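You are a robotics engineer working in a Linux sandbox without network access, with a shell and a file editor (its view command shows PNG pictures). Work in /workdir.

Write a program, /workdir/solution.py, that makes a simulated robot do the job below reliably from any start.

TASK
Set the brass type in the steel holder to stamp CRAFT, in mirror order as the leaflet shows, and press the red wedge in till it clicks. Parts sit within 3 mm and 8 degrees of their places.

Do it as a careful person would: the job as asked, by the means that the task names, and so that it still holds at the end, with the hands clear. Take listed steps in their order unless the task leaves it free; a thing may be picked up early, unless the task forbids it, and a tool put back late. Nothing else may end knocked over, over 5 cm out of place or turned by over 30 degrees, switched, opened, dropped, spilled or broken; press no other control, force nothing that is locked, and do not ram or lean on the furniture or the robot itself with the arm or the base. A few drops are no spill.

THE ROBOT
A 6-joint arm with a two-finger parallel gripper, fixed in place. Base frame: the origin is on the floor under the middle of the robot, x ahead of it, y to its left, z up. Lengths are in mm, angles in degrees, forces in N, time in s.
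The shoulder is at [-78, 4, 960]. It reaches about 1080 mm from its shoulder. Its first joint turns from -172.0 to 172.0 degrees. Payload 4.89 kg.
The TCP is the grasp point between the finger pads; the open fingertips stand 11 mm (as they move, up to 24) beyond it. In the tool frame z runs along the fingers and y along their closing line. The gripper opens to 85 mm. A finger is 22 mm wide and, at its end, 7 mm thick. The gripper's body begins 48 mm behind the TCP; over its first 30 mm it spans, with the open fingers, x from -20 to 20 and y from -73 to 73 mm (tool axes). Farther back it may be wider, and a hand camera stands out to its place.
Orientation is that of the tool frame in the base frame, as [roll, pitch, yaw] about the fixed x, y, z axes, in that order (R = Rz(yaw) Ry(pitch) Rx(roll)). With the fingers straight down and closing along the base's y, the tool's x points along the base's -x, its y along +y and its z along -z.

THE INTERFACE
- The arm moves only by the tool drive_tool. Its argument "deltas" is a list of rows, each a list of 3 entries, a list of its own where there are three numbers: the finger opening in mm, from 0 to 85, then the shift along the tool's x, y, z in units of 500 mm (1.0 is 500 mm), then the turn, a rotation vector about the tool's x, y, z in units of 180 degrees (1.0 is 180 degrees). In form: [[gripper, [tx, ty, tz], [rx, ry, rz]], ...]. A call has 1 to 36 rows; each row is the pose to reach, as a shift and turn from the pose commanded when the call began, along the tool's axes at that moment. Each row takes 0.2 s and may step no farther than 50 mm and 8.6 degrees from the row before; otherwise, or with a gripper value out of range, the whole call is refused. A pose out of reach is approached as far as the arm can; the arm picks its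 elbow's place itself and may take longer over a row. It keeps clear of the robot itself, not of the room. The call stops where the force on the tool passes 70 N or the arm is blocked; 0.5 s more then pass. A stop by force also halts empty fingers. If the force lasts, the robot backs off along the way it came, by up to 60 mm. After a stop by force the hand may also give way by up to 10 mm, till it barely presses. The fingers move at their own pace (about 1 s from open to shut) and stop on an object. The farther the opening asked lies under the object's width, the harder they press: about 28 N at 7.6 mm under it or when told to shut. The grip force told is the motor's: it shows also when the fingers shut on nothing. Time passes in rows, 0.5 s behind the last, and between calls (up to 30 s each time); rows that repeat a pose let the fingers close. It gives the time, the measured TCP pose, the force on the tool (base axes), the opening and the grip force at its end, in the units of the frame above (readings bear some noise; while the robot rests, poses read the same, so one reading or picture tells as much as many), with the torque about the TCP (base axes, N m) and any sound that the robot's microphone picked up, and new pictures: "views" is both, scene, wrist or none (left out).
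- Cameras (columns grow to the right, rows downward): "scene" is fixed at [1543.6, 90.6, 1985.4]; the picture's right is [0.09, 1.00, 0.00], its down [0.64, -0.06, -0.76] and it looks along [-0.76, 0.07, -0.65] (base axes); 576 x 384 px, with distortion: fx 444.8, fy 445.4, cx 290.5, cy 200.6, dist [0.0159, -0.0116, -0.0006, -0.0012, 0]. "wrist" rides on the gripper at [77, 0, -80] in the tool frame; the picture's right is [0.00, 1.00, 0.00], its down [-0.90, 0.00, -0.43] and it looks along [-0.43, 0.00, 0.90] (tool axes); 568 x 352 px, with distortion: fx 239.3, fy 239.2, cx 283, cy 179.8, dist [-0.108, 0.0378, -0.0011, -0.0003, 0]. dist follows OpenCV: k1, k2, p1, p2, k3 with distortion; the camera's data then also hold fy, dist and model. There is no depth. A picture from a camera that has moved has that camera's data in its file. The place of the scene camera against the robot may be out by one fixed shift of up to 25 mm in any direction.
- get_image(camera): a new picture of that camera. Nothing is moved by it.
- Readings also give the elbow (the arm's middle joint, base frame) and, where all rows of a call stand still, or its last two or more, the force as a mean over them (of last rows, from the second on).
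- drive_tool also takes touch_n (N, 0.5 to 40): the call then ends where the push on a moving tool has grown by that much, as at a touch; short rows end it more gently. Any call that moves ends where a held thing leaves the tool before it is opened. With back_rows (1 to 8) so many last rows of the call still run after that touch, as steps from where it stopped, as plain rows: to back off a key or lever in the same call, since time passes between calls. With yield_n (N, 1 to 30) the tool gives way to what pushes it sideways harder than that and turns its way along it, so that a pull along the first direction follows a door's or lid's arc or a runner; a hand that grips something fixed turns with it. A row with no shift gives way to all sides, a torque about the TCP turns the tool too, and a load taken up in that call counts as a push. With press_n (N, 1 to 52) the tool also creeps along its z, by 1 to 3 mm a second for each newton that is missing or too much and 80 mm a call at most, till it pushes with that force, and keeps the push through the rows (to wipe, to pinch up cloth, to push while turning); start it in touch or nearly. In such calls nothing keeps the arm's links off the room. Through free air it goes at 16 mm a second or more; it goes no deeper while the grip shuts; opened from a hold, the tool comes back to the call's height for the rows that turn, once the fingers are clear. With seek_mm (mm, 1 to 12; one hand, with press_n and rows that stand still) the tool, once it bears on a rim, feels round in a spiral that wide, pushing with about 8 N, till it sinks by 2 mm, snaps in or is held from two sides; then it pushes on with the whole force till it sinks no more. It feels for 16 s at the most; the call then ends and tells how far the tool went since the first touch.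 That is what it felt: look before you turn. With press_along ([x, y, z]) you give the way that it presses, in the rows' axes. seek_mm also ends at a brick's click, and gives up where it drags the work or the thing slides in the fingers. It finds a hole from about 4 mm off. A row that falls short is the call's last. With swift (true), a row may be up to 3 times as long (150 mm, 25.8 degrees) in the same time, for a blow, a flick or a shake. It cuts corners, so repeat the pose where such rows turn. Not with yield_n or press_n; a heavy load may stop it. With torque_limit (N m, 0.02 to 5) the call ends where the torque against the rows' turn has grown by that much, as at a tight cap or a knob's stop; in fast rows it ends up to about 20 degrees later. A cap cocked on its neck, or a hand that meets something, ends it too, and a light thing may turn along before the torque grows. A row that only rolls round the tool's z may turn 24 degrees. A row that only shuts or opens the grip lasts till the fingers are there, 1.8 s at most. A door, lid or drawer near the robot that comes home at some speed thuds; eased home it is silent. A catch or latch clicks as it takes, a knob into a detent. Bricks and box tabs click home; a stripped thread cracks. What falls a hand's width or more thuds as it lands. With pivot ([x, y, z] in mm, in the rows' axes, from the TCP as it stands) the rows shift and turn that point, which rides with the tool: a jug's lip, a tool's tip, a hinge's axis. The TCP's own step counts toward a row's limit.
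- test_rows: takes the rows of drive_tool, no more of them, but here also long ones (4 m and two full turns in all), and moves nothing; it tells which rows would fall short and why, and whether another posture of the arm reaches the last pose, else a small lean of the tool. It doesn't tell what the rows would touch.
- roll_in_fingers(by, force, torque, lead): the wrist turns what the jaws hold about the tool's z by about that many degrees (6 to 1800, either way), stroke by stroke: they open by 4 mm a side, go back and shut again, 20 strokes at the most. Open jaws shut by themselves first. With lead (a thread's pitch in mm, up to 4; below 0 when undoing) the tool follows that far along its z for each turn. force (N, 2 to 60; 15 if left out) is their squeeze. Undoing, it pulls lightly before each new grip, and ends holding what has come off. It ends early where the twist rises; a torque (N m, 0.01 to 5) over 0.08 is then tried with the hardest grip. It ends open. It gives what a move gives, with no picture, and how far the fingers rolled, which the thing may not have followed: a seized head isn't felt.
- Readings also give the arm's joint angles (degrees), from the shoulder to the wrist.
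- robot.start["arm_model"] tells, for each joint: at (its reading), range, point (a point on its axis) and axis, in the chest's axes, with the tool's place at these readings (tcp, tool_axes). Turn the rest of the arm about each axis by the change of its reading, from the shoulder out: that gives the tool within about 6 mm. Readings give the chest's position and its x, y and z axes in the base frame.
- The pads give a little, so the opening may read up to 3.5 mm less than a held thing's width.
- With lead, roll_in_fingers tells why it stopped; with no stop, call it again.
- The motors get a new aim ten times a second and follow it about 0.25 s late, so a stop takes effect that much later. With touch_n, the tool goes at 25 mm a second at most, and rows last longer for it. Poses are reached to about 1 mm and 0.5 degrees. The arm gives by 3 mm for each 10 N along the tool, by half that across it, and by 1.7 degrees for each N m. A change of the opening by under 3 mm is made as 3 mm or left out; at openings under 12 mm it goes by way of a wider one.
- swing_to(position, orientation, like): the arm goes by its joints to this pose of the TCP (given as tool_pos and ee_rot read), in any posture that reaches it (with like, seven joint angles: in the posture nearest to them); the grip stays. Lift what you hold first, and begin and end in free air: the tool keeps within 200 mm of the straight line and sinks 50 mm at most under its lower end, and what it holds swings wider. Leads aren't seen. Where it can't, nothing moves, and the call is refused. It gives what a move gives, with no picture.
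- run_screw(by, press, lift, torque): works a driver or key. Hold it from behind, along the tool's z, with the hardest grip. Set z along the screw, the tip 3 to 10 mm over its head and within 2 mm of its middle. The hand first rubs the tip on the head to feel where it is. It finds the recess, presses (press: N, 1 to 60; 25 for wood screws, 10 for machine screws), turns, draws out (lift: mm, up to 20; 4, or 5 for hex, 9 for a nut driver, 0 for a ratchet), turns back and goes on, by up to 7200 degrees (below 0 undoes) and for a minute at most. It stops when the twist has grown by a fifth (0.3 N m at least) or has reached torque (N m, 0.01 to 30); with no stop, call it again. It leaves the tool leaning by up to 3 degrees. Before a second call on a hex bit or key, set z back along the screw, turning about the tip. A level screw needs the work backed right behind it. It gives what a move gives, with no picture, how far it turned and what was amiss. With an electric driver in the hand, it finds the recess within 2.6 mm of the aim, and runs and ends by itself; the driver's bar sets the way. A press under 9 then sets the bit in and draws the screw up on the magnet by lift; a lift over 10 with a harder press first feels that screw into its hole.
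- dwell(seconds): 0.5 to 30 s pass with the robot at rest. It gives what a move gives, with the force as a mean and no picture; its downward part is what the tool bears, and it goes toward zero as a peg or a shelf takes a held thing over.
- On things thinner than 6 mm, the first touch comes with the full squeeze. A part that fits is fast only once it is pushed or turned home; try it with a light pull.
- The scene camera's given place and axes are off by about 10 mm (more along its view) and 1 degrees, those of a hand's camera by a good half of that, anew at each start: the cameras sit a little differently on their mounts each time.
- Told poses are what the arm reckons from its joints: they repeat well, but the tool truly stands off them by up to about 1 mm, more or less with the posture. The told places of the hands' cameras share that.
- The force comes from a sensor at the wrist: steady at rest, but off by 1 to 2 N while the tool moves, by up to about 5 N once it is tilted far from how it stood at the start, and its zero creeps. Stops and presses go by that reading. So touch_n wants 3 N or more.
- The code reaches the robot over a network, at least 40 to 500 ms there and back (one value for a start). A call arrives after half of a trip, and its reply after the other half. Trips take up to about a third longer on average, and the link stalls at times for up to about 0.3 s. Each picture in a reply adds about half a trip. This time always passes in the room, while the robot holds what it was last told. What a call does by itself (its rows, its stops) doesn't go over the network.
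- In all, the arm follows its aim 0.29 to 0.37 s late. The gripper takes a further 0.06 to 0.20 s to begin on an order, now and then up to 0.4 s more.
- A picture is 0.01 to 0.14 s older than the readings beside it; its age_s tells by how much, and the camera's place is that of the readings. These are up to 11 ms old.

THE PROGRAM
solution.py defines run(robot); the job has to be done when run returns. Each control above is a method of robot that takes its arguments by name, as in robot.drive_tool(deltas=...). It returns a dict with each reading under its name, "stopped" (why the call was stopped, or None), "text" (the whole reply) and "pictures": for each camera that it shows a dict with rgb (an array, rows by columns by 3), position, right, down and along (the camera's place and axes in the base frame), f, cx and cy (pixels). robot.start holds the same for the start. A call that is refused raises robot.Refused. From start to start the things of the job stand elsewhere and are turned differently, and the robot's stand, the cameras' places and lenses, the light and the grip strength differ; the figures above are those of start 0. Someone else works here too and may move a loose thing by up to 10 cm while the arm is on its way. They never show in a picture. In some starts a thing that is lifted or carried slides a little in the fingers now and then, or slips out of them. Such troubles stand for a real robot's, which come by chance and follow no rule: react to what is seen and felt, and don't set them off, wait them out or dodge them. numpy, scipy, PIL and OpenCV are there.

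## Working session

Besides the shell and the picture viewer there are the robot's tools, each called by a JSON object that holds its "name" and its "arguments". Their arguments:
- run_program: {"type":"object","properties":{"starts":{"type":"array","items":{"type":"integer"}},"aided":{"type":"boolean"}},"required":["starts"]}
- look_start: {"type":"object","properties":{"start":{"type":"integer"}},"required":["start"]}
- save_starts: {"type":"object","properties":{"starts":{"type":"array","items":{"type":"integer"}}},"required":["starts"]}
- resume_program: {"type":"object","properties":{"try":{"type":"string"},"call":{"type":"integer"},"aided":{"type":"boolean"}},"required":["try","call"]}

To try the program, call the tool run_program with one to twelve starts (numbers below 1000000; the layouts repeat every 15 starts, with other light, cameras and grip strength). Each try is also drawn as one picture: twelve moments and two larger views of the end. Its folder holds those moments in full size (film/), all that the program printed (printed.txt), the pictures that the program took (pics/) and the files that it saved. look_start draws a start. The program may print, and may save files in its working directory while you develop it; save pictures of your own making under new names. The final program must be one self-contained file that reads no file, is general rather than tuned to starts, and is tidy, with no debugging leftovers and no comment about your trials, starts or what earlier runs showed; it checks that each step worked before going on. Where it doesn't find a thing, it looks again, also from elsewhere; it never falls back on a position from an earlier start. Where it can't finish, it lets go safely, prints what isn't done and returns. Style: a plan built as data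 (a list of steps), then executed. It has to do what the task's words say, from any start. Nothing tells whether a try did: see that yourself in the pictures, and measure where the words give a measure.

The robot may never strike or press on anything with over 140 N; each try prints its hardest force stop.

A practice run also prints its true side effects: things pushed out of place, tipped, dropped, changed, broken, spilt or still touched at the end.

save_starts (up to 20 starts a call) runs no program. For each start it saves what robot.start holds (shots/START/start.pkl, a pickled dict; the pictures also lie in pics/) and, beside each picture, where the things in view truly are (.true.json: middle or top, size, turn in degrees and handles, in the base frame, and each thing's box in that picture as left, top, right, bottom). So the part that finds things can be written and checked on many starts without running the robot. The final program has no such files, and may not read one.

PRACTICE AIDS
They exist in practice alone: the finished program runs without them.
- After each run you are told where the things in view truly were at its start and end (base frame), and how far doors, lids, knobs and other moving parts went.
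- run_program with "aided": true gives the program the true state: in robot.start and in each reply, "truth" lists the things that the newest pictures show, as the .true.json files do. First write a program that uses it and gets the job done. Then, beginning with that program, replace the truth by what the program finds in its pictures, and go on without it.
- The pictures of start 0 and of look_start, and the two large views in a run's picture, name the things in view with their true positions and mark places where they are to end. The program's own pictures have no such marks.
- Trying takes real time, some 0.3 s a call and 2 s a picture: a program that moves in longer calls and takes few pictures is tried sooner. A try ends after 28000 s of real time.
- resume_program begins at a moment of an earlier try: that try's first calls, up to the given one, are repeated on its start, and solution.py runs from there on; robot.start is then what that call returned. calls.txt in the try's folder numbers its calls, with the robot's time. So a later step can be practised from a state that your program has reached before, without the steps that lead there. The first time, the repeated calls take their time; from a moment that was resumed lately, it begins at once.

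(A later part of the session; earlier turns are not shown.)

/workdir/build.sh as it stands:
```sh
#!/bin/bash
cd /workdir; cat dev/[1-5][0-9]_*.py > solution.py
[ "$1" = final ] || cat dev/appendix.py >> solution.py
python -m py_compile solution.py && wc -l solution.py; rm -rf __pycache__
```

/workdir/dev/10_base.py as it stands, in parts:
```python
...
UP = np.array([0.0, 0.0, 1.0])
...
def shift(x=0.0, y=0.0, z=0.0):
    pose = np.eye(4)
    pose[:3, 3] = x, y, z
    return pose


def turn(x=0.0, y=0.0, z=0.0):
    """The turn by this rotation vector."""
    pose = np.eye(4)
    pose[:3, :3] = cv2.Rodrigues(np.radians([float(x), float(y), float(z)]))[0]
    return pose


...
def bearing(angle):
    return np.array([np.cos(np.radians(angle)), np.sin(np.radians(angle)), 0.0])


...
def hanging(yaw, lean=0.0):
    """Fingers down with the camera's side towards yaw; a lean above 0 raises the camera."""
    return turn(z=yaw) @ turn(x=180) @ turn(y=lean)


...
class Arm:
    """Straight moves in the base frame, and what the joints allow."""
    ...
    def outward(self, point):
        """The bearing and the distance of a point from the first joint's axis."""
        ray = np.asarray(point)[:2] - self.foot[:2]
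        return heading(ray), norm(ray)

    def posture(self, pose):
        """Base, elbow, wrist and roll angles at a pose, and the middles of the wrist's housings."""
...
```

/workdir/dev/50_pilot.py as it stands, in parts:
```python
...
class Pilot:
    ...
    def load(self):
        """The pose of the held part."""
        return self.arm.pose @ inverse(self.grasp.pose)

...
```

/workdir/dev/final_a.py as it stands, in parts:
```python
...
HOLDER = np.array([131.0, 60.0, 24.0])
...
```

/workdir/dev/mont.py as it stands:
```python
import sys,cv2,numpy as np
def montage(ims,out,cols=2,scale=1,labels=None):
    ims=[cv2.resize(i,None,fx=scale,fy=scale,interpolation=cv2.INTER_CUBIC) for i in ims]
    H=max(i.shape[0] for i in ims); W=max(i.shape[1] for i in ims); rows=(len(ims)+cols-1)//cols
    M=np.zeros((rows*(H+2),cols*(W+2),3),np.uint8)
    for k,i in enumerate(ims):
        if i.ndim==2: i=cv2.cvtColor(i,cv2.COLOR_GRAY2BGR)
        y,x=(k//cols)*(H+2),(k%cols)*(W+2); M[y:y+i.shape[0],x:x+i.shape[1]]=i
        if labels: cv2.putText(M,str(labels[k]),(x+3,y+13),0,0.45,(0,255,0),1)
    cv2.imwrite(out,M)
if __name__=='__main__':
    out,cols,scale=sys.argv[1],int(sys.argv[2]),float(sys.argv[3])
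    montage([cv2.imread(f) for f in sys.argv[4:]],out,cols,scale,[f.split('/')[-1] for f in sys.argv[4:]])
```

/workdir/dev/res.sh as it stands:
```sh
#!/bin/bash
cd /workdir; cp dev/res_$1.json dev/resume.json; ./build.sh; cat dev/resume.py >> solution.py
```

```bash
cd /workdir && grep -v "look" runs/029_start136/dev.log | sed -n 1,30p | cut -c1-210; dev/res.sh 139
```

```text
 562.9 chart -> (C, R, A, T) h 739.4
 562.9 chart -> (C, R, A, T) h 739.4
 562.9 find_catch  ...
 600.4 DRIFT v2 [-0.2 -2.6 -0.1] [ 0.1 -0.  -0. ]
 600.4         guess_pose -> [[281.9 765.5 761.5] yaw -163.4 tilt 87.5] 
 618.6 DRIFT v5 [-0.9 -2.4 -0.1] [ 0.1 -0.1 -0. ]
 628.3         guess_pose -> [[281.8 765.4 761.8] yaw -153.5 tilt 87.3] 
 628.3       examine wedge [283. 764. 760.] -> True [[281.8 765.4 761.4] yaw -175.4 tilt 90.0]TRUE [283.0, 764.0, 762.0] yaw -70.0 tilt 90
 628.3     locate wedge -> None 
 628.3     transfer -> (43.76, G([[-26.3  -0.    5. ] yaw -76.4 tilt 90.0] w21 c10.7 dn0)) 
 638.5       refit wedge v7  q 0.070 (array([-0. ,  0.2,  1.9]), array([ 0.,  0., -0.])) [[280.  765.  761.4] yaw -175.4 tilt 90.0] TRUE [283.0, 764.0, 762.0] yaw -70.0 tilt 90
 643.0       refit wedge v8  q 0.134 (array([-0. , -0.4, -0.1]), array([-0.8,  0. ,  0. ])) [[280.  765.4 761.4] yaw -174.6 tilt 90.0] TRUE [283.0, 764.0, 762.0] yaw -70.0 tilt 90
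 644.9       refit wedge v9  q 0.148 (array([-0. ,  0.4,  0.9]), array([-0.5,  0. ,  0. ])) [[279.1 764.9 761.4] yaw -174.1 tilt 90.0] TRUE [283.0, 764.0, 762.0] yaw -70.0 tilt 90
 648.8       feel [-0.  -0.  -2.5] 3.00 0.60 -> False [274.3 765.2 787. ] F [-0.3, 0.4, 2.5]
 652.4     pick wedge G([[-26.3  -0.    5. ] yaw -76.4 tilt 90.0] w21 c10.7 dn0) -> True gap 21.2
 663.1       feel [ -0.  -0. -18.] -> True [198.4 692.3 773.9] F [0.4, 0.5, 1.6] slot [-70.6 -64.3 -14.3]
 668.3     set_aside -> None 
 684.5         guess_pose -> [[204.8 697.5 747.8] yaw -111.6 tilt 89.7] 
 698.8 DRIFT v16 [-0.3 -2.6 -0.1] [0.1 0.1 0. ]
 708.5         guess_pose -> [[204.7 697.4 747.5] yaw 20.5 tilt 90.6] 
 708.5       examine wedge [202.4 694.8 747.2] -> True [[204.7 697.4 747.4] yaw -150.0 tilt 90.0]TRUE [205.0, 696.0, 748.0] yaw 30.0 tilt 90
 708.5     locate wedge -> None 
 708.5     transfer -> (17.30, G([[-15.8  -0.   20.5] yaw -180.0 tilt 150.0] w21 c3.2 dn-30)) 
 723.8       refit wedge v18  q 0.027 (array([-0. , -0.1, -0.4]), array([ 0.4,  0. , -0. ])) [[205.  697.6 747.4] yaw -150.4 tilt 90.0] TRUE [205.0, 696.0, 748.0] yaw 30.0 tilt 90
 727.9       refit wedge v19  q 0.012 (array([-0. ,  0.3, -0.2]), array([-0.6,  0. ,  0. ])) [[205.4 697.5 747.4] yaw -149.8 tilt 90.0] TRUE [205.0, 696.0, 748.0] yaw 30.0 tilt 90
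 729.8       refit wedge v20  q 0.013 (array([-0. ,  0. ,  0.2]), array([-0.1,  0. ,  0. ])) [[205.2 697.4 747.4] yaw -149.7 tilt 90.0] TRUE [205.0, 696.0, 748.0] yaw 30.0 tilt 90
 735.4     pick wedge G([[-15.8  -0.   20.5] yaw -180.0 tilt 150.0] w21 c3.2 dn-30) -> True gap 21.2
 754.6       feel [ -0.  -0. -18.] -> True [187.3 686.  774.9] F [-2.3, -0.8, 1.6] slot [-71.4 -64.6 -13.4]
 759.9     set_aside -> None 
 775.9         guess_pose -> [[200.5 695.3 754.1] yaw 30.1 tilt 0.7] 
1942 solution.py
```

{"name": "resume_program", "arguments": {"try": "027_start139", "call": 330, "aided": true}}

```text
start 139: the program ran to its end; ended at 1253 s after 320 calls; force stops 0; side effects: none; picture: runs/030_start139/film.png
truly, at the start (base frame, mm): type holder middle [367.0, 844.0, 752.0], turned 102.0 degrees; letter c type middle [468.0, 811.0, 752.0], turned -126.0 degrees; letter r type middle [188.0, 635.0, 752.0], turned -126.0 degrees; letter a type middle [332.0, 741.0, 752.0], turned 28.0 degrees; letter f type middle [371.0, 636.0, 752.0], turned -153.0 degrees; letter t type middle [275.0, 804.0, 752.0], turned 97.0 degrees; locking wedge middle [400.0, 706.0, 748.0], turned -90.0 degrees
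truly, at the end (base frame, mm): type holder middle [367.0, 844.0, 752.0], turned 102.0 degrees; letter c type middle [358.0, 887.0, 766.0], turned 102.0 degrees; letter r type middle [362.0, 869.0, 766.0], turned 102.0 degrees; letter a type middle [366.0, 849.0, 766.0], turned 102.0 degrees; letter f type middle [370.0, 833.0, 766.0], turned 102.0 degrees; letter t type middle [372.0, 819.0, 766.0], turned 101.0 degrees; locking wedge middle [376.0, 802.0, 769.0], turned -79.0 degrees; letter j type middle [218.0, 865.0, 762.0], turned 0.0 degrees; type board middle [195.0, 790.0, 747.0], turned 0.0 degrees; letter g type middle [172.0, 815.0, 762.0], turned -180.0 degrees; letter e type middle [172.0, 765.0, 762.0], turned 0.0 degrees; leaflet middle [390.0, 1053.0, 873.0], turned -5.0 degrees; cracked strap middle [694.0, 1014.0, 746.0], turned 8.0 degrees
Could not set R: R slipped out of the fingers.
CRAFT is set and the wedge has clicked.
```

```bash
cd /workdir && dev/res.sh 146
```

```text
1942 solution.py
```

{"name": "resume_program", "arguments": {"try": "027_start146", "call": 327, "aided": true}}

```text
start 146: the program ran to its end; ended at 1279 s after 232 calls; force stops 0; side effects: none; picture: runs/031_start146/film.png
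truly, at the start (base frame, mm): type holder middle [419.0, 825.0, 752.0], turned -11.0 degrees; letter c type middle [432.0, 897.0, 752.0], turned 120.0 degrees; letter r type middle [422.0, 635.0, 752.0], turned -176.0 degrees; letter a type middle [218.0, 912.0, 752.0], turned 71.0 degrees; letter f type middle [367.0, 737.0, 752.0], turned -129.0 degrees; letter t type middle [355.0, 667.0, 752.0], turned -93.0 degrees; locking wedge middle [460.0, 715.0, 748.0], turned -139.0 degrees; letter e type middle [205.0, 770.0, 762.0], turned -4.0 degrees; type board middle [230.0, 793.0, 747.0], turned -4.0 degrees; letter g type middle [208.0, 820.0, 762.0], turned 176.0 degrees; letter j type middle [257.0, 867.0, 762.0], turned -4.0 degrees
truly, at the end (base frame, mm): type holder middle [419.0, 825.0, 752.0], turned -11.0 degrees; letter c type middle [461.0, 817.0, 766.0], turned -11.0 degrees; letter r type middle [443.0, 821.0, 766.0], turned -11.0 degrees; letter a type middle [424.0, 824.0, 766.0], turned -11.0 degrees; letter f type middle [408.0, 827.0, 766.0], turned -11.0 degrees; letter t type middle [393.0, 830.0, 766.0], turned -11.0 degrees; locking wedge middle [376.0, 833.0, 769.0], turned -11.0 degrees; letter j type middle [257.0, 867.0, 762.0], turned -4.0 degrees; type board middle [230.0, 793.0, 747.0], turned -4.0 degrees; letter g type middle [208.0, 820.0, 762.0], turned 176.0 degrees; letter e type middle [205.0, 770.0, 762.0], turned -4.0 degrees; leaflet middle [444.0, 1066.0, 873.0], turned -5.0 degrees; cracked strap middle [744.0, 1014.0, 746.0], turned 8.0 degrees
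Could not set T: T slipped out of the fingers.
Could not set T: T slipped out of the fingers.
CRAFT is set and the wedge has clicked.
```

```bash
cd /workdir && for r in 029_start136 030_start139 031_start146; do echo == $r; grep -E "pick |slipped|STOP|HEARD|examine" runs/$r/dev.log | grep -v "fetch\|set_letter" | cut -c1-190; done
```

```text
== 029_start136
 628.3       examine wedge [283. 764. 760.] -> True [[281.8 765.4 761.4] yaw -175.4 tilt 90.0]TRUE [283.0, 764.0, 762.0] yaw -70.0 tilt 90
 652.4     pick wedge G([[-26.3  -0.    5. ] yaw -76.4 tilt 90.0] w21 c10.7 dn0) -> True gap 21.2
 708.5       examine wedge [202.4 694.8 747.2] -> True [[204.7 697.4 747.4] yaw -150.0 tilt 90.0]TRUE [205.0, 696.0, 748.0] yaw 30.0 tilt 90
 735.4     pick wedge G([[-15.8  -0.   20.5] yaw -180.0 tilt 150.0] w21 c3.2 dn-30) -> True gap 21.2
 805.7       examine wedge [201.7 694.5 755. ] -> True [[200.4 695.2 754.4] yaw 30.5 tilt 0.0]TRUE [201.0, 694.0, 755.0] yaw -150.0 tilt 0
 820.9     pick wedge G([[-4.5 -0.  24.6] yaw 180.0 tilt 180.0] w21 c0.2 dn0) -> True gap 21.2
 921.1     pick C G([[-3.7 -0.  23.6] yaw 180.0 tilt 180.0] w22 c0.4 dn0) -> True gap 22.0
 923.5 STOP stopped in row 7: the held thing left the tool; the commanded pose is now the measured one [[300.4 767.7 831.5] yaw -175.2 tilt 180.0] bend 61.5
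 923.5   lower 36.70 RAISED Trouble('C slipped out of the fingers')
 950.5       examine C [256.6 804.6 751. ] -> True [[219.1 832.5 750.9] yaw 46.9 tilt 0.0]TRUE [220.0, 831.0, 752.0] yaw 47.0 tilt 0
 966.5     pick C G([[-3.7 -0.  23.6] yaw 180.0 tilt 180.0] w22 c0.4 dn0) -> True gap 22.0
1017.0     pick R G([[-0.   7.9 26. ] yaw 90.0 tilt 173.0] w19 c1.5 dn-7) -> True gap 18.8
1048.5       examine R [202.1 843.8 750.9] -> True [[199.9 845.9 750.9] yaw 60.1 tilt 0.0]TRUE [200.0, 845.0, 752.0] yaw 60.0 tilt 0
1063.0     pick R G([[-3.  -0.  23.6] yaw 180.0 tilt 180.0] w22 c0.5 dn0) -> True gap 22.0
1114.5     pick A G([[-2.3 -0.  23.6] yaw 180.0 tilt 180.0] w22 c0.5 dn0) -> True gap 22.0
1179.2       examine F [ 70.3 575.5 749.4] -> True [[ 68.4 569.4 750.9] yaw -31.2 tilt 0.0]TRUE [69.0, 568.0, 752.0] yaw -31.0 tilt 0
1199.5     pick F G([[-6.  -0.  23.6] yaw 180.0 tilt 180.0] w22 c1.2 dn0) -> True gap 22.0
1252.9     pick T G([[-4.4 -0.  23.6] yaw 180.0 tilt 180.0] w22 c0.7 dn0) -> True gap 22.0
1325.4       examine wedge [201.7 694.1 754.5] -> True [[201.9 693.9 754.4] yaw 30.3 tilt 0.0]TRUE [203.0, 693.0, 755.0] yaw -150.0 tilt 0
1340.5     pick wedge G([[-4.5 -0.  24.6] yaw 180.0 tilt 180.0] w21 c0.3 dn0) -> True gap 21.2
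1397.9 HEARD snap
== 030_start139
 696.0       examine R [364. 856. 760.] -> True [[364.1 855.4 763.7] yaw -168.1 tilt 90.0]TRUE [364.0, 857.0, 763.0] yaw -75.0 tilt 90
 716.5     pick R G([[-25.7  -0.   -0. ] yaw 90.0 tilt 90.0] w23 c2.6 dn0) -> True gap 22.1
 759.6       examine R [221.1 644.8 749.6] -> True [[225.4 650.1 749.7] yaw 58.8 tilt 90.0]TRUE [225.0, 651.0, 749.0] yaw -120.0 tilt 90
 775.8 STOP stopped in row 3: the held thing left the tool; the commanded pose is now the measured one [[225.4 650.  814.5] yaw -30.4 tilt 180.0] bend 92.5
 775.8     pick R G([[-18.8  -0.    0. ] yaw -90.0 tilt 90.0] w23 c0.0 dn0) RAISED Trouble('R slipped out of the fingers')
 828.8       examine R [225.5 649.9 749.8] -> True [[234.5 640.7 749.7] yaw 52.4 tilt 90.0]TRUE [235.0, 642.0, 749.0] yaw -125.0 tilt 90
 843.6     pick R G([[-18.8   5.   -0. ] yaw 90.0 tilt 90.0] w23 c0.0 dn0) -> True gap 23.1
 893.2       examine R [221.8 644.5 752.3] -> True [[221.6 643.5 749.7] yaw 149.3 tilt 90.0]TRUE [222.0, 645.0, 749.0] yaw -30.0 tilt 90
 906.7     pick R G([[-22.4   0.   12.3] yaw -0.0 tilt 120.0] w22 c3.0 dn60) -> True gap 22.1
 937.1       examine R [221.5 644.8 751.4] -> True [[221.8 644.4 751.7] yaw 119.1 tilt 0.0]TRUE [222.0, 645.0, 752.0] yaw 120.0 tilt 0
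 948.6     pick R G([[-5.8 -0.  24.8] yaw 180.0 tilt 173.0] w22 c1.5 dn-7) -> True gap 22.1
 992.1       examine A [332.3 740.7 751.7] -> True [[332.5 740.1 751.7] yaw 27.9 tilt 0.0]TRUE [332.0, 741.0, 752.0] yaw 28.0 tilt 0
1002.0     pick A G([[-2.3 -0.  23.6] yaw 180.0 tilt 180.0] w22 c1.3 dn0) -> True gap 22.1
1041.7     pick F G([[-6.   0.  23.6] yaw 0.0 tilt 180.0] w22 c2.1 dn0) -> True gap 22.1
1085.4     pick T G([[-0. -5. 18.] yaw 90.0 tilt 180.0] w16 c1.2 dn0) -> True gap 15.8
1109.9       examine T [311.1 734.8 751.7] -> True [[311.5 734.2 751.7] yaw 59.7 tilt 0.0]TRUE [311.0, 735.0, 752.0] yaw 60.0 tilt 0
1122.3     pick T G([[-4.4 -0.  23.6] yaw 180.0 tilt 180.0] w22 c0.7 dn0) -> True gap 22.1
1178.1       examine wedge [307. 671. 755.] -> True [[308.4 670.  755.2] yaw 150.3 tilt 0.0]TRUE [308.0, 671.0, 755.0] yaw -30.0 tilt 0
1190.5     pick wedge G([[-4.5 -0.  24.6] yaw 180.0 tilt 180.0] w21 c0.3 dn0) -> True gap 21.1
1245.1 HEARD snap
== 031_start146
 770.4       examine T [389. 830. 765.] -> True [[389.4 829.6 769.4] yaw -13.2 tilt 27.2]TRUE [389.0, 830.0, 769.0] yaw -13.0 tilt 52
 779.7     pick T G([[-6.5 10.4 20.5] yaw -178.3 tilt 152.8] w30 c9.0 dn0) -> False gap 42.4
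 817.9       examine T [389.4 829.6 769.4] -> True [[389.  830.3 769.6] yaw -16.0 tilt 64.9]TRUE [389.0, 830.0, 769.0] yaw -13.0 tilt 52
 839.0 STOP stopped in row 3: the held thing left the tool; the commanded pose is now the measured one [[390.1 829.1 836.6] yaw -19.5 tilt 180.0] bend 28.9
 839.0     pick T G([[-3.4 21.1 10. ] yaw 7.6 tilt 115.1] w30 c9.3 dn0) RAISED Trouble('T slipped out of the fingers')
 892.6     examine T [391.8 829.  755.6] -> True [[389.8 830.  770. ] yaw -20.3 tilt 53.5]TRUE [389.0, 830.0, 769.0] yaw -19.0 tilt 51
 910.2     pick T G([[-0.  25.5 22.1] yaw -90.0 tilt 136.0] w16 c7.1 dn-46) -> False gap 28.4
 923.1     pick T G([[-0.  26.6 19.6] yaw -90.0 tilt 128.0] w16 c7.0 dn-38) -> True gap 16.4
 974.2       examine T [359.2 678.9 751.4] -> True [[360.7 678.8 750.7] yaw -65.9 tilt 90.0]TRUE [360.0, 679.0, 751.0] yaw -66.0 tilt 90
 994.3 STOP stopped in row 3: the held thing left the tool; the commanded pose is now the measured one [[349.5 673.6 814.3] yaw -155.8 tilt 150.0] bend 96.5
 994.3     pick T G([[ 0.  17.5 12.4] yaw -90.0 tilt 120.0] w16 c4.2 dn60) RAISED Trouble('T slipped out of the fingers')
1059.5       examine T [360.1 678.5 750.7] -> True [[360.2 679.7 750.7] yaw -70.9 tilt 90.0]TRUE [360.0, 680.0, 751.0] yaw -71.0 tilt 90
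1073.7     pick T G([[ 0.  17.5 12.4] yaw -90.0 tilt 120.0] w16 c4.2 dn60) -> True gap 16.0
1107.4       examine T [359.  678.9 751.7] -> True [[359.3 678.8 751.2] yaw -89.9 tilt 0.0]TRUE [359.0, 679.0, 752.0] yaw -90.0 tilt 0
1121.5     pick T G([[-4.4  0.  23.6] yaw 0.0 tilt 180.0] w22 c1.3 dn0) -> True gap 22.0
1196.2       examine wedge [436.6 710.7 755. ] -> True [[436.6 710.7 754.7] yaw 149.9 tilt 0.0]TRUE [436.0, 711.0, 755.0] yaw -30.0 tilt 0
1210.7     pick wedge G([[-7.3 -0.  25.8] yaw 180.0 tilt 173.0] w21 c0.9 dn-7) -> True gap 21.2
1269.6 HEARD snap
```

```bash
cd /workdir && ./build.sh
```

```text
1942 solution.py
```

{"name": "run_program", "arguments": {"starts": [200,201,202,203,204,205,206,207,208,209,210,211], "aided": true}}

```text
start 200: the program ran to its end; ended at 754 s after 395 calls; force stops 0; side effects: none; picture: runs/032_start200/film.png
truly, at the start (base frame, mm): type holder middle [862.0, -250.0, 752.0], turned 86.0 degrees; letter c type middle [932.0, -361.0, 752.0], turned 118.0 degrees; letter r type middle [781.0, -358.0, 752.0], turned -22.0 degrees; letter a type middle [662.0, -225.0, 752.0], turned 11.0 degrees; letter f type middle [941.0, -21.0, 752.0], turned 148.0 degrees; letter t type middle [740.0, -300.0, 752.0], turned -127.0 degrees; locking wedge middle [746.0, -233.0, 748.0], turned -89.0 degrees
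truly, at the end (base frame, mm): type holder middle [862.0, -250.0, 752.0], turned 86.0 degrees; letter c type middle [865.0, -207.0, 766.0], turned 86.0 degrees; letter r type middle [863.0, -225.0, 766.0], turned 86.0 degrees; letter a type middle [862.0, -245.0, 766.0], turned 86.0 degrees; letter f type middle [862.0, -262.0, 766.0], turned 86.0 degrees; letter t type middle [861.0, -276.0, 766.0], turned 86.0 degrees; locking wedge middle [859.0, -293.0, 769.0], turned 86.0 degrees; letter j type middle [915.0, -118.0, 762.0], turned -90.0 degrees; type board middle [840.0, -95.0, 747.0], turned -90.0 degrees; leaflet middle [1075.0, -259.0, 873.0], turned -88.0 degrees; letter g type middle [865.0, -72.0, 762.0], turned 90.0 degrees; letter e type middle [815.0, -72.0, 762.0], turned -90.0 degrees; cracked strap middle [1064.0, -594.0, 746.0], turned -82.0 degrees
CRAFT is set and the wedge has clicked.

start 201: the program ran to its end; ended at 730 s after 395 calls; force stops 0; side effects: none; picture: runs/032_start201/film.png
truly, at the start (base frame, mm): type holder middle [385.0, 774.0, 752.0], turned -169.0 degrees; letter c type middle [269.0, 710.0, 752.0], turned -73.0 degrees; letter r type middle [357.0, 666.0, 752.0], turned -132.0 degrees; letter a type middle [139.0, 868.0, 752.0], turned -10.0 degrees; letter f type middle [405.0, 691.0, 752.0], turned 94.0 degrees; letter t type middle [304.0, 615.0, 752.0], turned -165.0 degrees; locking wedge middle [541.0, 694.0, 748.0], turned 63.0 degrees
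truly, at the end (base frame, mm): type holder middle [384.0, 774.0, 752.0], turned -169.0 degrees; letter c type middle [342.0, 765.0, 766.0], turned -169.0 degrees; letter r type middle [360.0, 769.0, 766.0], turned -169.0 degrees; letter a type middle [380.0, 773.0, 766.0], turned -169.0 degrees; letter f type middle [396.0, 776.0, 766.0], turned -169.0 degrees; letter t type middle [410.0, 778.0, 766.0], turned -169.0 degrees; locking wedge middle [427.0, 782.0, 769.0], turned -169.0 degrees; letter j type middle [218.0, 815.0, 762.0], turned 0.0 degrees; leaflet middle [385.0, 1003.0, 873.0], turned -5.0 degrees; type board middle [195.0, 740.0, 747.0], turned 0.0 degrees; letter g type middle [172.0, 765.0, 762.0], turned 180.0 degrees; letter e type middle [172.0, 715.0, 762.0], turned 0.0 degrees; cracked strap middle [694.0, 964.0, 746.0], turned 8.0 degrees; scrap tray middle [800.0, 960.0, 752.0], turned 0.0 degrees
Could not set F: F slipped out of the fingers.
CRAFT is set and the wedge has clicked.

start 202: the program ran to its end; ended at 621 s after 333 calls; force stops 0; side effects: none; picture: runs/032_start202/film.png
truly, at the start (base frame, mm): type holder middle [896.0, -369.0, 752.0], turned 66.0 degrees; letter c type middle [709.0, -249.0, 752.0], turned -143.0 degrees; letter r type middle [818.0, -14.0, 752.0], turned -151.0 degrees; letter a type middle [964.0, -121.0, 752.0], turned 102.0 degrees; letter f type middle [714.0, -201.0, 752.0], turned 154.0 degrees; letter t type middle [879.0, -204.0, 752.0], turned 166.0 degrees; locking wedge middle [817.0, -193.0, 748.0], turned -8.0 degrees
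truly, at the end (base frame, mm): type holder middle [896.0, -368.0, 752.0], turned 66.0 degrees; letter c type middle [913.0, -329.0, 766.0], turned 66.0 degrees; letter r type middle [906.0, -345.0, 766.0], turned 66.0 degrees; letter a type middle [898.0, -363.0, 766.0], turned 66.0 degrees; letter f type middle [891.0, -379.0, 766.0], turned 66.0 degrees; letter t type middle [885.0, -392.0, 766.0], turned 66.0 degrees; locking wedge middle [878.0, -408.0, 769.0], turned 67.0 degrees; cracked strap middle [1064.0, -594.0, 746.0], turned -82.0 degrees; leaflet middle [1144.0, -274.0, 873.0], turned -87.0 degrees; letter j type middle [915.0, -118.0, 762.0], turned -90.0 degrees; type board middle [840.0, -95.0, 747.0], turned -90.0 degrees; letter g type middle [865.0, -72.0, 762.0], turned 90.0 degrees; letter e type middle [815.0, -72.0, 762.0], turned -90.0 degrees; scrap tray middle [1060.0, -700.0, 752.0], turned -90.0 degrees
CRAFT is set and the wedge has clicked.

start 203: the program ran to its end; ended at 1171 s after 564 calls; force stops 0; side effects: none; picture: runs/032_start203/film.png
truly, at the start (base frame, mm): type holder middle [876.0, -365.0, 752.0], turned -121.0 degrees; letter c type middle [918.0, -244.0, 752.0], turned -34.0 degrees; letter r type middle [673.0, -84.0, 752.0], turned 92.0 degrees; letter a type middle [692.0, -142.0, 752.0], turned -93.0 degrees; letter f type middle [777.0, -333.0, 752.0], turned -74.0 degrees; letter t type middle [667.0, -265.0, 752.0], turned -117.0 degrees; locking wedge middle [834.0, -235.0, 748.0], turned -63.0 degrees
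truly, at the end (base frame, mm): type holder middle [876.0, -366.0, 752.0], turned -122.0 degrees; letter c type middle [854.0, -403.0, 766.0], turned -122.0 degrees; letter r type middle [864.0, -387.0, 766.0], turned -122.0 degrees; letter a type middle [874.0, -370.0, 766.0], turned -122.0 degrees; letter f type middle [883.0, -356.0, 766.0], turned -122.0 degrees; letter t type middle [891.0, -344.0, 766.0], turned -122.0 degrees; locking wedge middle [899.0, -329.0, 769.0], turned 58.0 degrees; leaflet middle [1117.0, -257.0, 873.0], turned -105.0 degrees; letter j type middle [915.0, -118.0, 762.0], turned -90.0 degrees; type board middle [840.0, -95.0, 747.0], turned -90.0 degrees; letter g type middle [865.0, -72.0, 762.0], turned 90.0 degrees; letter e type middle [815.0, -72.0, 762.0], turned -90.0 degrees; cracked strap middle [1064.0, -594.0, 746.0], turned -82.0 degrees; scrap tray middle [1060.0, -700.0, 752.0], turned -90.0 degrees
Could not feel which end of the slot takes the wedge: wedge slipped out of the fingers.
Could not set A: A slipped out of the fingers.
CRAFT is set and the wedge has clicked.

start 204: the program ran to its end; ended at 909 s after 470 calls; force stops 0; side effects: none; picture: runs/032_start204/film.png
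truly, at the start (base frame, mm): type holder middle [875.0, -337.0, 752.0], turned -91.0 degrees; letter c type middle [851.0, -233.0, 752.0], turned -92.0 degrees; letter r type middle [703.0, -81.0, 752.0], turned -72.0 degrees; letter a type middle [791.0, -411.0, 752.0], turned -177.0 degrees; letter f type middle [684.0, -269.0, 752.0], turned 28.0 degrees; letter t type middle [787.0, -272.0, 752.0], turned 39.0 degrees; locking wedge middle [703.0, -187.0, 748.0], turned -2.0 degrees
truly, at the end (base frame, mm): type holder middle [875.0, -338.0, 752.0], turned -91.0 degrees; letter c type middle [875.0, -381.0, 766.0], turned -91.0 degrees; letter r type middle [875.0, -363.0, 766.0], turned -91.0 degrees; letter a type middle [876.0, -343.0, 766.0], turned -91.0 degrees; letter f type middle [876.0, -326.0, 766.0], turned -91.0 degrees; letter t type middle [876.0, -311.0, 766.0], turned -92.0 degrees; locking wedge middle [876.0, -294.0, 769.0], turned 88.0 degrees; letter j type middle [915.0, -118.0, 762.0], turned -90.0 degrees; leaflet middle [1103.0, -247.0, 873.0], turned -92.0 degrees; type board middle [840.0, -95.0, 747.0], turned -90.0 degrees; letter g type middle [865.0, -72.0, 762.0], turned 90.0 degrees; letter e type middle [815.0, -72.0, 762.0], turned -90.0 degrees; cracked strap middle [1064.0, -594.0, 746.0], turned -82.0 degrees; scrap tray middle [1060.0, -700.0, 752.0], turned -90.0 degrees
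Could not feel which end of the slot takes the wedge: wedge slipped out of the fingers.
Could not set T: T slipped out of the fingers.
CRAFT is set and the wedge has clicked.

start 205: the program ran to its end; ended at 660 s after 346 calls; force stops 0; side effects: none; picture: runs/032_start205/film.png
truly, at the start (base frame, mm): type holder middle [410.0, 785.0, 752.0], turned -89.0 degrees; letter c type middle [213.0, 587.0, 752.0], turned 75.0 degrees; letter r type middle [524.0, 655.0, 752.0], turned 29.0 degrees; letter a type middle [383.0, 616.0, 752.0], turned -56.0 degrees; letter f type middle [229.0, 904.0, 752.0], turned 81.0 degrees; letter t type middle [331.0, 772.0, 752.0], turned 21.0 degrees; locking wedge middle [306.0, 574.0, 748.0], turned 32.0 degrees; letter e type middle [222.0, 715.0, 762.0], turned 0.0 degrees; letter g type middle [222.0, 765.0, 762.0], turned -180.0 degrees; type board middle [245.0, 740.0, 747.0], turned 0.0 degrees; letter j type middle [268.0, 815.0, 762.0], turned 0.0 degrees
truly, at the end (base frame, mm): type holder middle [410.0, 784.0, 752.0], turned -89.0 degrees; letter c type middle [410.0, 741.0, 766.0], turned -89.0 degrees; letter r type middle [410.0, 759.0, 766.0], turned -89.0 degrees; letter a type middle [410.0, 779.0, 766.0], turned -89.0 degrees; letter f type middle [410.0, 796.0, 766.0], turned -89.0 degrees; letter t type middle [409.0, 810.0, 766.0], turned -89.0 degrees; locking wedge middle [410.0, 828.0, 769.0], turned -89.0 degrees; letter j type middle [268.0, 815.0, 762.0], turned 0.0 degrees; type board middle [245.0, 740.0, 747.0], turned 0.0 degrees; letter g type middle [222.0, 765.0, 762.0], turned -180.0 degrees; leaflet middle [416.0, 1047.0, 873.0], turned -4.0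 degrees; letter e type middle [222.0, 715.0, 762.0], turned 0.0 degrees; cracked strap middle [744.0, 964.0, 746.0], turned 8.0 degrees
CRAFT is set and the wedge has clicked.

start 206: the program ran to its end; ended at 880 s after 372 calls; force stops 0; side effects: none; picture: runs/032_start206/film.png
truly, at the start (base frame, mm): type holder middle [419.0, 825.0, 752.0], turned -11.0 degrees; letter c type middle [432.0, 897.0, 752.0], turned 120.0 degrees; letter r type middle [422.0, 635.0, 752.0], turned -176.0 degrees; letter a type middle [218.0, 912.0, 752.0], turned 71.0 degrees; letter f type middle [367.0, 737.0, 752.0], turned -129.0 degrees; letter t type middle [355.0, 667.0, 752.0], turned -93.0 degrees; locking wedge middle [460.0, 715.0, 748.0], turned -139.0 degrees; letter e type middle [205.0, 770.0, 762.0], turned -4.0 degrees; type board middle [230.0, 793.0, 747.0], turned -4.0 degrees; letter g type middle [208.0, 820.0, 762.0], turned 176.0 degrees; letter j type middle [257.0, 867.0, 762.0], turned -4.0 degrees
truly, at the end (base frame, mm): type holder middle [500.0, 822.0, 752.0], turned -14.0 degrees; letter c type middle [432.0, 897.0, 752.0], turned 120.0 degrees; letter r type middle [422.0, 635.0, 752.0], turned -176.0 degrees; letter a type middle [218.0, 912.0, 752.0], turned 71.0 degrees; letter f type middle [367.0, 737.0, 752.0], turned -129.0 degrees; letter t type middle [355.0, 667.0, 752.0], turned -93.0 degrees; locking wedge middle [394.0, 708.0, 751.0], turned -28.0 degrees; letter j type middle [257.0, 867.0, 762.0], turned -4.0 degrees; leaflet middle [444.0, 1066.0, 873.0], turned -5.0 degrees; type board middle [230.0, 793.0, 747.0], turned -4.0 degrees; letter g type middle [208.0, 820.0, 762.0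], turned 176.0 degrees; letter e type middle [205.0, 770.0, 762.0], turned -4.0 degrees
nd of the slot takes the wedge: the place of wedge is out of reach.
Could not feel which end of the slot takes the wedge: the place of wedge is out of reach.
Could not feel which end of the slot takes the wedge: the place of wedge is out of reach.
Could not feel which end of the slot takes the wedge: the place of wedge is out of reach.
Could not feel which end of the slot takes the wedge: the place of wedge is out of reach.
Could not feel which end of the slot takes the wedge: the place of wedge is out of reach.
Could not feel which end of the slot takes the wedge: the place of wedge is out of reach.
Could not feel which end of the slot takes the wedge: the place of wedge is out of reach.
Could not feel which end of the slot takes the wedge: the place of wedge is out of reach.
Could not feel which end of the slot takes the wedge: the place of wedge is out of reach.
Could not feel which end of the slot takes the wedge: the place of wedge is out of reach.
Could not feel which end of the slot takes the wedge: the place of wedge is out of reach.
Could not feel which end of the slot takes the wedge: the place of wedge is out of reach.
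Could not feel which end of the slot takes the wedge: the place of wedge is out of reach.
Could not feel which end of the slot takes the wedge: the place of wedge is out of reach.
Could not feel which end of the slot takes the wedge: the place of wedge is out of reach.
Could not feel which end of the slot takes the wedge: the place of wedge is out of reach.
Could not feel which end of the slot takes the wedge: the place of wedge is out of reach.
Could not feel which end of the slot takes the wedge: the place of wedge is out of reach.
Could not feel which end of the slot takes the wedge: the place of wedge is out of reach.
Could not feel which end of the slot takes the wedge: the place of wedge is out of reach.
Could not feel which end of the slot takes the wedge: the place of wedge is out of reach.
Could not feel which end of the slot takes the wedge: the place of wedge is out of reach.
Could not feel which end of the slot takes the wedge: the place of wedge is out of reach.
Could not feel which end of the slot takes the wedge: the place of wedge is out of reach.
Could not feel which end of the slot takes the wedge: the place of wedge is out of reach.
Not done: feel which end of the slot takes the wedge; stand the wedge aside; set C; set R; set A; set F; set T; put the wedge in; press the wedge till it clicks; look the work over.

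start 207: the program ran to its end; ended at 726 s after 386 calls; force stops 0; side effects: none; picture: runs/032_start207/film.png
truly, at the start (base frame, mm): type holder middle [835.0, -408.0, 752.0], turned 2.0 degrees; letter c type middle [700.0, -366.0, 752.0], turned 75.0 degrees; letter r type middle [795.0, -297.0, 752.0], turned 69.0 degrees; letter a type middle [695.0, -112.0, 752.0], turned -157.0 degrees; letter f type middle [802.0, -251.0, 752.0], turned -20.0 degrees; letter t type middle [846.0, -342.0, 752.0], turned -57.0 degrees; locking wedge middle [952.0, -343.0, 748.0], turned 129.0 degrees
truly, at the end (base frame, mm): type holder middle [836.0, -408.0, 752.0], turned 2.0 degrees; letter c type middle [879.0, -406.0, 766.0], turned 2.0 degrees; letter r type middle [860.0, -407.0, 766.0], turned 2.0 degrees; letter a type middle [841.0, -408.0, 766.0], turned 2.0 degrees; letter f type middle [824.0, -408.0, 766.0], turned 2.0 degrees; letter t type middle [809.0, -409.0, 766.0], turned 2.0 degrees; locking wedge middle [792.0, -409.0, 769.0], turned 2.0 degrees; type board middle [840.0, -145.0, 747.0], turned -90.0 degrees; letter e type middle [815.0, -122.0, 762.0], turned -90.0 degrees; letter g type middle [865.0, -122.0, 762.0], turned 90.0 degrees; leaflet middle [1106.0, -330.0, 873.0], turned -92.0 degrees; cracked strap middle [1064.0, -644.0, 746.0], turned -82.0 degrees; scrap tray middle [1060.0, -750.0, 752.0], turned -90.0 degrees
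CRAFT is set and the wedge has clicked.

start 208: the program ran to its end; ended at 718 s after 340 calls; force stops 0; side effects: none; picture: runs/032_start208/film.png
truly, at the start (base frame, mm): type holder middle [422.0, 622.0, 752.0], turned 94.0 degrees; letter c type middle [316.0, 571.0, 752.0], turned -117.0 degrees; letter r type middle [358.0, 701.0, 752.0], turned 92.0 degrees; letter a type middle [250.0, 802.0, 752.0], turned 85.0 degrees; letter f type middle [356.0, 755.0, 752.0], turned 52.0 degrees; letter t type middle [298.0, 827.0, 752.0], turned -163.0 degrees; locking wedge middle [119.0, 827.0, 748.0], turned 158.0 degrees; letter e type middle [122.0, 665.0, 762.0], turned 0.0 degrees; letter g type middle [122.0, 715.0, 762.0], turned -180.0 degrees; type board middle [145.0, 690.0, 747.0], turned 0.0 degrees; letter j type middle [168.0, 765.0, 762.0], turned 0.0 degrees
truly, at the end (base frame, mm): type holder middle [422.0, 623.0, 752.0], turned 94.0 degrees; letter c type middle [419.0, 666.0, 766.0], turned 94.0 degrees; letter r type middle [420.0, 647.0, 766.0], turned 94.0 degrees; letter a type middle [421.0, 628.0, 766.0], turned 94.0 degrees; letter f type middle [423.0, 611.0, 766.0], turned 94.0 degrees; letter t type middle [424.0, 597.0, 766.0], turned 93.0 degrees; locking wedge middle [425.0, 579.0, 769.0], turned 94.0 degrees; type board middle [145.0, 690.0, 747.0], turned 0.0 degrees; letter e type middle [122.0, 665.0, 762.0], turned 0.0 degrees; cracked strap middle [644.0, 914.0, 746.0], turned 8.0 degrees; leaflet middle [321.0, 986.0, 873.0], turned -7.0 degrees
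CRAFT is set and the wedge has clicked.

start 209: the program ran to its end; ended at 693 s after 356 calls; force stops 0; side effects: none; picture: runs/032_start209/film.png
truly, at the start (base frame, mm): type holder middle [270.0, 797.0, 752.0], turned -83.0 degrees; letter c type middle [279.0, 927.0, 752.0], turned -146.0 degrees; letter r type middle [375.0, 770.0, 752.0], turned -58.0 degrees; letter a type middle [163.0, 648.0, 752.0], turned 39.0 degrees; letter f type middle [295.0, 657.0, 752.0], turned 111.0 degrees; letter t type middle [251.0, 631.0, 752.0], turned 111.0 degrees; locking wedge middle [379.0, 835.0, 748.0], turned -42.0 degrees
truly, at the end (base frame, mm): type holder middle [270.0, 797.0, 752.0], turned -83.0 degrees; letter c type middle [275.0, 754.0, 766.0], turned -83.0 degrees; letter r type middle [273.0, 772.0, 766.0], turned -83.0 degrees; letter a type middle [271.0, 792.0, 766.0], turned -83.0 degrees; letter f type middle [268.0, 808.0, 766.0], turned -83.0 degrees; letter t type middle [266.0, 823.0, 766.0], turned -83.0 degrees; locking wedge middle [264.0, 840.0, 769.0], turned -83.0 degrees; letter j type middle [168.0, 865.0, 762.0], turned 0.0 degrees; type board middle [145.0, 790.0, 747.0], turned 0.0 degrees; letter g type middle [122.0, 815.0, 762.0], turned -180.0 degrees; letter e type middle [122.0, 765.0, 762.0], turned 0.0 degrees; leaflet middle [293.0, 1061.0, 873.0], turned -2.0 degrees; cracked strap middle [644.0, 1014.0, 746.0], turned 8.0 degrees
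CRAFT is set and the wedge has clicked.

start 210: the program ran to its end; ended at 591 s after 326 calls; force stops 0; side effects: none; picture: runs/032_start210/film.png
truly, at the start (base frame, mm): type holder middle [551.0, 744.0, 752.0], turned -71.0 degrees; letter c type middle [367.0, 589.0, 752.0], turned -153.0 degrees; letter r type middle [268.0, 589.0, 752.0], turned -178.0 degrees; letter a type middle [336.0, 688.0, 752.0], turned 26.0 degrees; letter f type middle [448.0, 625.0, 752.0], turned -33.0 degrees; letter t type middle [373.0, 852.0, 752.0], turned 147.0 degrees; locking wedge middle [393.0, 784.0, 748.0], turned 153.0 degrees; letter e type middle [222.0, 715.0, 762.0], turned 0.0 degrees; letter g type middle [222.0, 765.0, 762.0], turned -180.0 degrees; type board middle [245.0, 740.0, 747.0], turned 0.0 degrees; letter j type middle [268.0, 815.0, 762.0], turned 0.0 degrees
truly, at the end (base frame, mm): type holder middle [551.0, 744.0, 752.0], turned -71.0 degrees; letter c type middle [565.0, 704.0, 766.0], turned -71.0 degrees; letter r type middle [559.0, 721.0, 766.0], turned -71.0 degrees; letter a type middle [553.0, 739.0, 766.0], turned -71.0 degrees; letter f type middle [547.0, 755.0, 766.0], turned -71.0 degrees; letter t type middle [542.0, 769.0, 766.0], turned -71.0 degrees; locking wedge middle [537.0, 785.0, 769.0], turned -72.0 degrees; leaflet middle [476.0, 1014.0, 873.0], turned 7.0 degrees; letter j type middle [268.0, 815.0, 762.0], turned 0.0 degrees; cracked strap middle [744.0, 964.0, 746.0], turned 8.0 degrees; type board middle [245.0, 740.0, 747.0], turned 0.0 degrees; letter g type middle [222.0, 765.0, 762.0], turned -180.0 degrees; letter e type middle [222.0, 715.0, 762.0], turned 0.0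 degrees; scrap tray middle [850.0, 960.0, 752.0], turned 0.0 degrees
CRAFT is set and the wedge has clicked.

start 211: the program ran to its end; ended at 711 s after 376 calls; force stops 0; side effects: none; picture: runs/032_start211/film.png
truly, at the start (base frame, mm): type holder middle [268.0, 764.0, 752.0], turned 5.0 degrees; letter c type middle [152.0, 883.0, 752.0], turned 84.0 degrees; letter r type middle [218.0, 903.0, 752.0], turned -148.0 degrees; letter a type middle [197.0, 618.0, 752.0], turned 144.0 degrees; letter f type middle [69.0, 568.0, 752.0], turned -31.0 degrees; letter t type middle [242.0, 667.0, 752.0], turned 176.0 degrees; locking wedge middle [366.0, 656.0, 748.0], turned -142.0 degrees; letter e type middle [72.0, 715.0, 762.0], turned 0.0 degrees; type board middle [95.0, 740.0, 747.0], turned 0.0 degrees; letter g type middle [72.0, 765.0, 762.0], turned -180.0 degrees
truly, at the end (base frame, mm): type holder middle [269.0, 764.0, 752.0], turned 5.0 degrees; letter c type middle [312.0, 768.0, 766.0], turned 5.0 degrees; letter r type middle [294.0, 766.0, 766.0], turned 5.0 degrees; letter a type middle [274.0, 764.0, 766.0], turned 5.0 degrees; letter f type middle [257.0, 763.0, 766.0], turned 5.0 degrees; letter t type middle [243.0, 762.0, 766.0], turned 5.0 degrees; locking wedge middle [226.0, 760.0, 769.0], turned 5.0 degrees; letter j type middle [118.0, 815.0, 762.0], turned 0.0 degrees; type board middle [95.0, 740.0, 747.0], turned 0.0 degrees; letter g type middle [72.0, 765.0, 762.0], turned -180.0 degrees; letter e type middle [72.0, 715.0, 762.0], turned 0.0 degrees; leaflet middle [239.0, 1049.0, 873.0], turned 0.0 degrees; cracked strap middle [594.0, 964.0, 746.0], turned 8.0 degrees
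CRAFT is set and the wedge has clicked.
```

```bash
cd /workdir && grep -v "look" runs/032_start206/dev.log | sed -n 1,60p | cut -c1-170 | grep -E "fit_holder|RAISED|chart|pick" | head -20; cat > /tmp/r.py <<'EOF'
import types
exec(open('dev/load.py').read())
st=pickle.load(open('shots/146/start.pkl','rb'))
arm=Arm(types.SimpleNamespace(start=st)); print(arm.foot,arm.upper,arm.fore,arm.offset,arm.link,arm.hand, HOLDER)
for z in (787,830):
  for lean in (0,7,14,22,30,38):
    out=[]
    for bend in (0.1,6,12,20):
        for r in np.arange(1200,600,-1.):
            p=shift(*(arm.foot*[1,1,0]+r*bearing(55)+z*UP))@hanging(55,lean)
            p2=shift(*(arm.foot*[1,1,0]+r*bearing(55)+z*UP))@hanging(55,-lean)
            if max(arm.posture(p)[1],arm.posture(p2)[1])>=bend: out.append(r); break
    print(z,lean,out)
h=shift(500,822,764)@turn(z=-14)
for x in (-55,-43,0,43): print(x,arm.outward((h@shift(x))[:3,3]))
for L,(x,y,a) in {0:(551,744,-71),11:(419,825,-11),7:(896,-369,66),8:(876,-365,-121),12:(835,-408,2),4:(367,844,102)}.items():
    print(L,[round(arm.outward((shift(x,y,0)@turn(z=a)@shift(d))[:3,3])[1]) for d in (-43,0,43)])
EOF
python /tmp/r.py
```

```text
  25.2   chart -> (C, R, A, F..) h 750.0
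  67.7   chart -> (C, R, A, F..) h 741.0
  93.2     fit_holder -> ([[417.1 825.2 765. ] yaw 169.4 tilt 0.0], 0.91) TRUE [419.0, 825.0, 752.0] yaw -11.0 tilt 0
 151.3     pick wedge G([[-19.  -5.  -0.] yaw 90.0 tilt 90.0] w30 c0.0 dn0) -> True gap 30.0
 218.6     pick wedge G([[-20.5   0.   11.8] yaw -0.0 tilt 120.0] w21 c3.2 dn60) -> True gap 21.1
 289.0     pick wedge G([[-2.4  0.  25.8] yaw -0.0 tilt 173.0] w21 c2.0 dn-7) -> True gap 21.1
 290.6   lower 36.30 RAISED Trouble('wedge slipped out of the fingers')
 290.6 find_catch  RAISED Trouble('wedge slipped out of the fingers')
 301.0     fit_holder -> ([[418.4 823.5 765. ] yaw 164.8 tilt 0.0], 0.11) TRUE [500.0, 822.0, 752.0] yaw -14.0 tilt 0
 327.2     fit_holder -> ([[498.4 821.8 765. ] yaw 165.8 tilt 0.0], 0.92) TRUE [500.0, 822.0, 752.0] yaw -14.0 tilt 0
 386.9   fetch RAISED Trouble('the place of wedge is out of reach')
 386.9 find_catch  RAISED Trouble('the place of wedge is out of reach')
 401.0     fit_holder -> ([[498.5 821.9 765. ] yaw 165.7 tilt 0.0], 0.81) TRUE [500.0, 822.0, 752.0] yaw -14.0 tilt 0
[ 60.   -0.1 960.1] 425.0288523278432 391.98063305267084 133.99967750336756 99.99656729355215 242.08591000973243 [131.  60.  24.]
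787 0 [np.float64(923.0), np.float64(922.0), np.float64(919.0), np.float64(911.0)]
787 7 [np.float64(953.0), np.float64(952.0), np.float64(949.0), np.float64(941.0)]
787 14 [np.float64(981.0), np.float64(980.0), np.float64(977.0), np.float64(969.0)]
787 22 [np.float64(1010.0), np.float64(1009.0), np.float64(1005.0), np.float64(997.0)]
787 30 [np.float64(1034.0), np.float64(1033.0), np.float64(1030.0), np.float64(1022.0)]
787 38 [np.float64(1053.0), np.float64(1052.0), np.float64(1049.0), np.float64(1041.0)]
830 0 [np.float64(919.0), np.float64(917.0), np.float64(914.0), np.float64(906.0)]
830 7 [np.float64(949.0), np.float64(948.0), np.float64(945.0), np.float64(937.0)]
830 14 [np.float64(978.0), np.float64(977.0), np.float64(974.0), np.float64(966.0)]
830 22 [np.float64(1008.0), np.float64(1007.0), np.float64(1003.0), np.float64(996.0)]
830 30 [np.float64(1034.0), np.float64(1033.0), np.float64(1029.0), np.float64(1021.0)]
830 38 [np.float64(1055.0), np.float64(1054.0), np.float64(1050.0), np.float64(1042.0)]
-55 (np.float64(65.16484994910655), 920.5369823039242)
-43 (np.float64(64.43309836624312), 922.8680528058982)
0 (np.float64(61.84365594427971), 932.442175150824)
43 (np.float64(59.31189560881985), 943.879959057427)
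0 [918, 891, 866]
11 [891, 900, 910]
7 [915, 914, 915]
8 [900, 894, 890]
12 [839, 876, 913]
4 [862, 898, 935]
```

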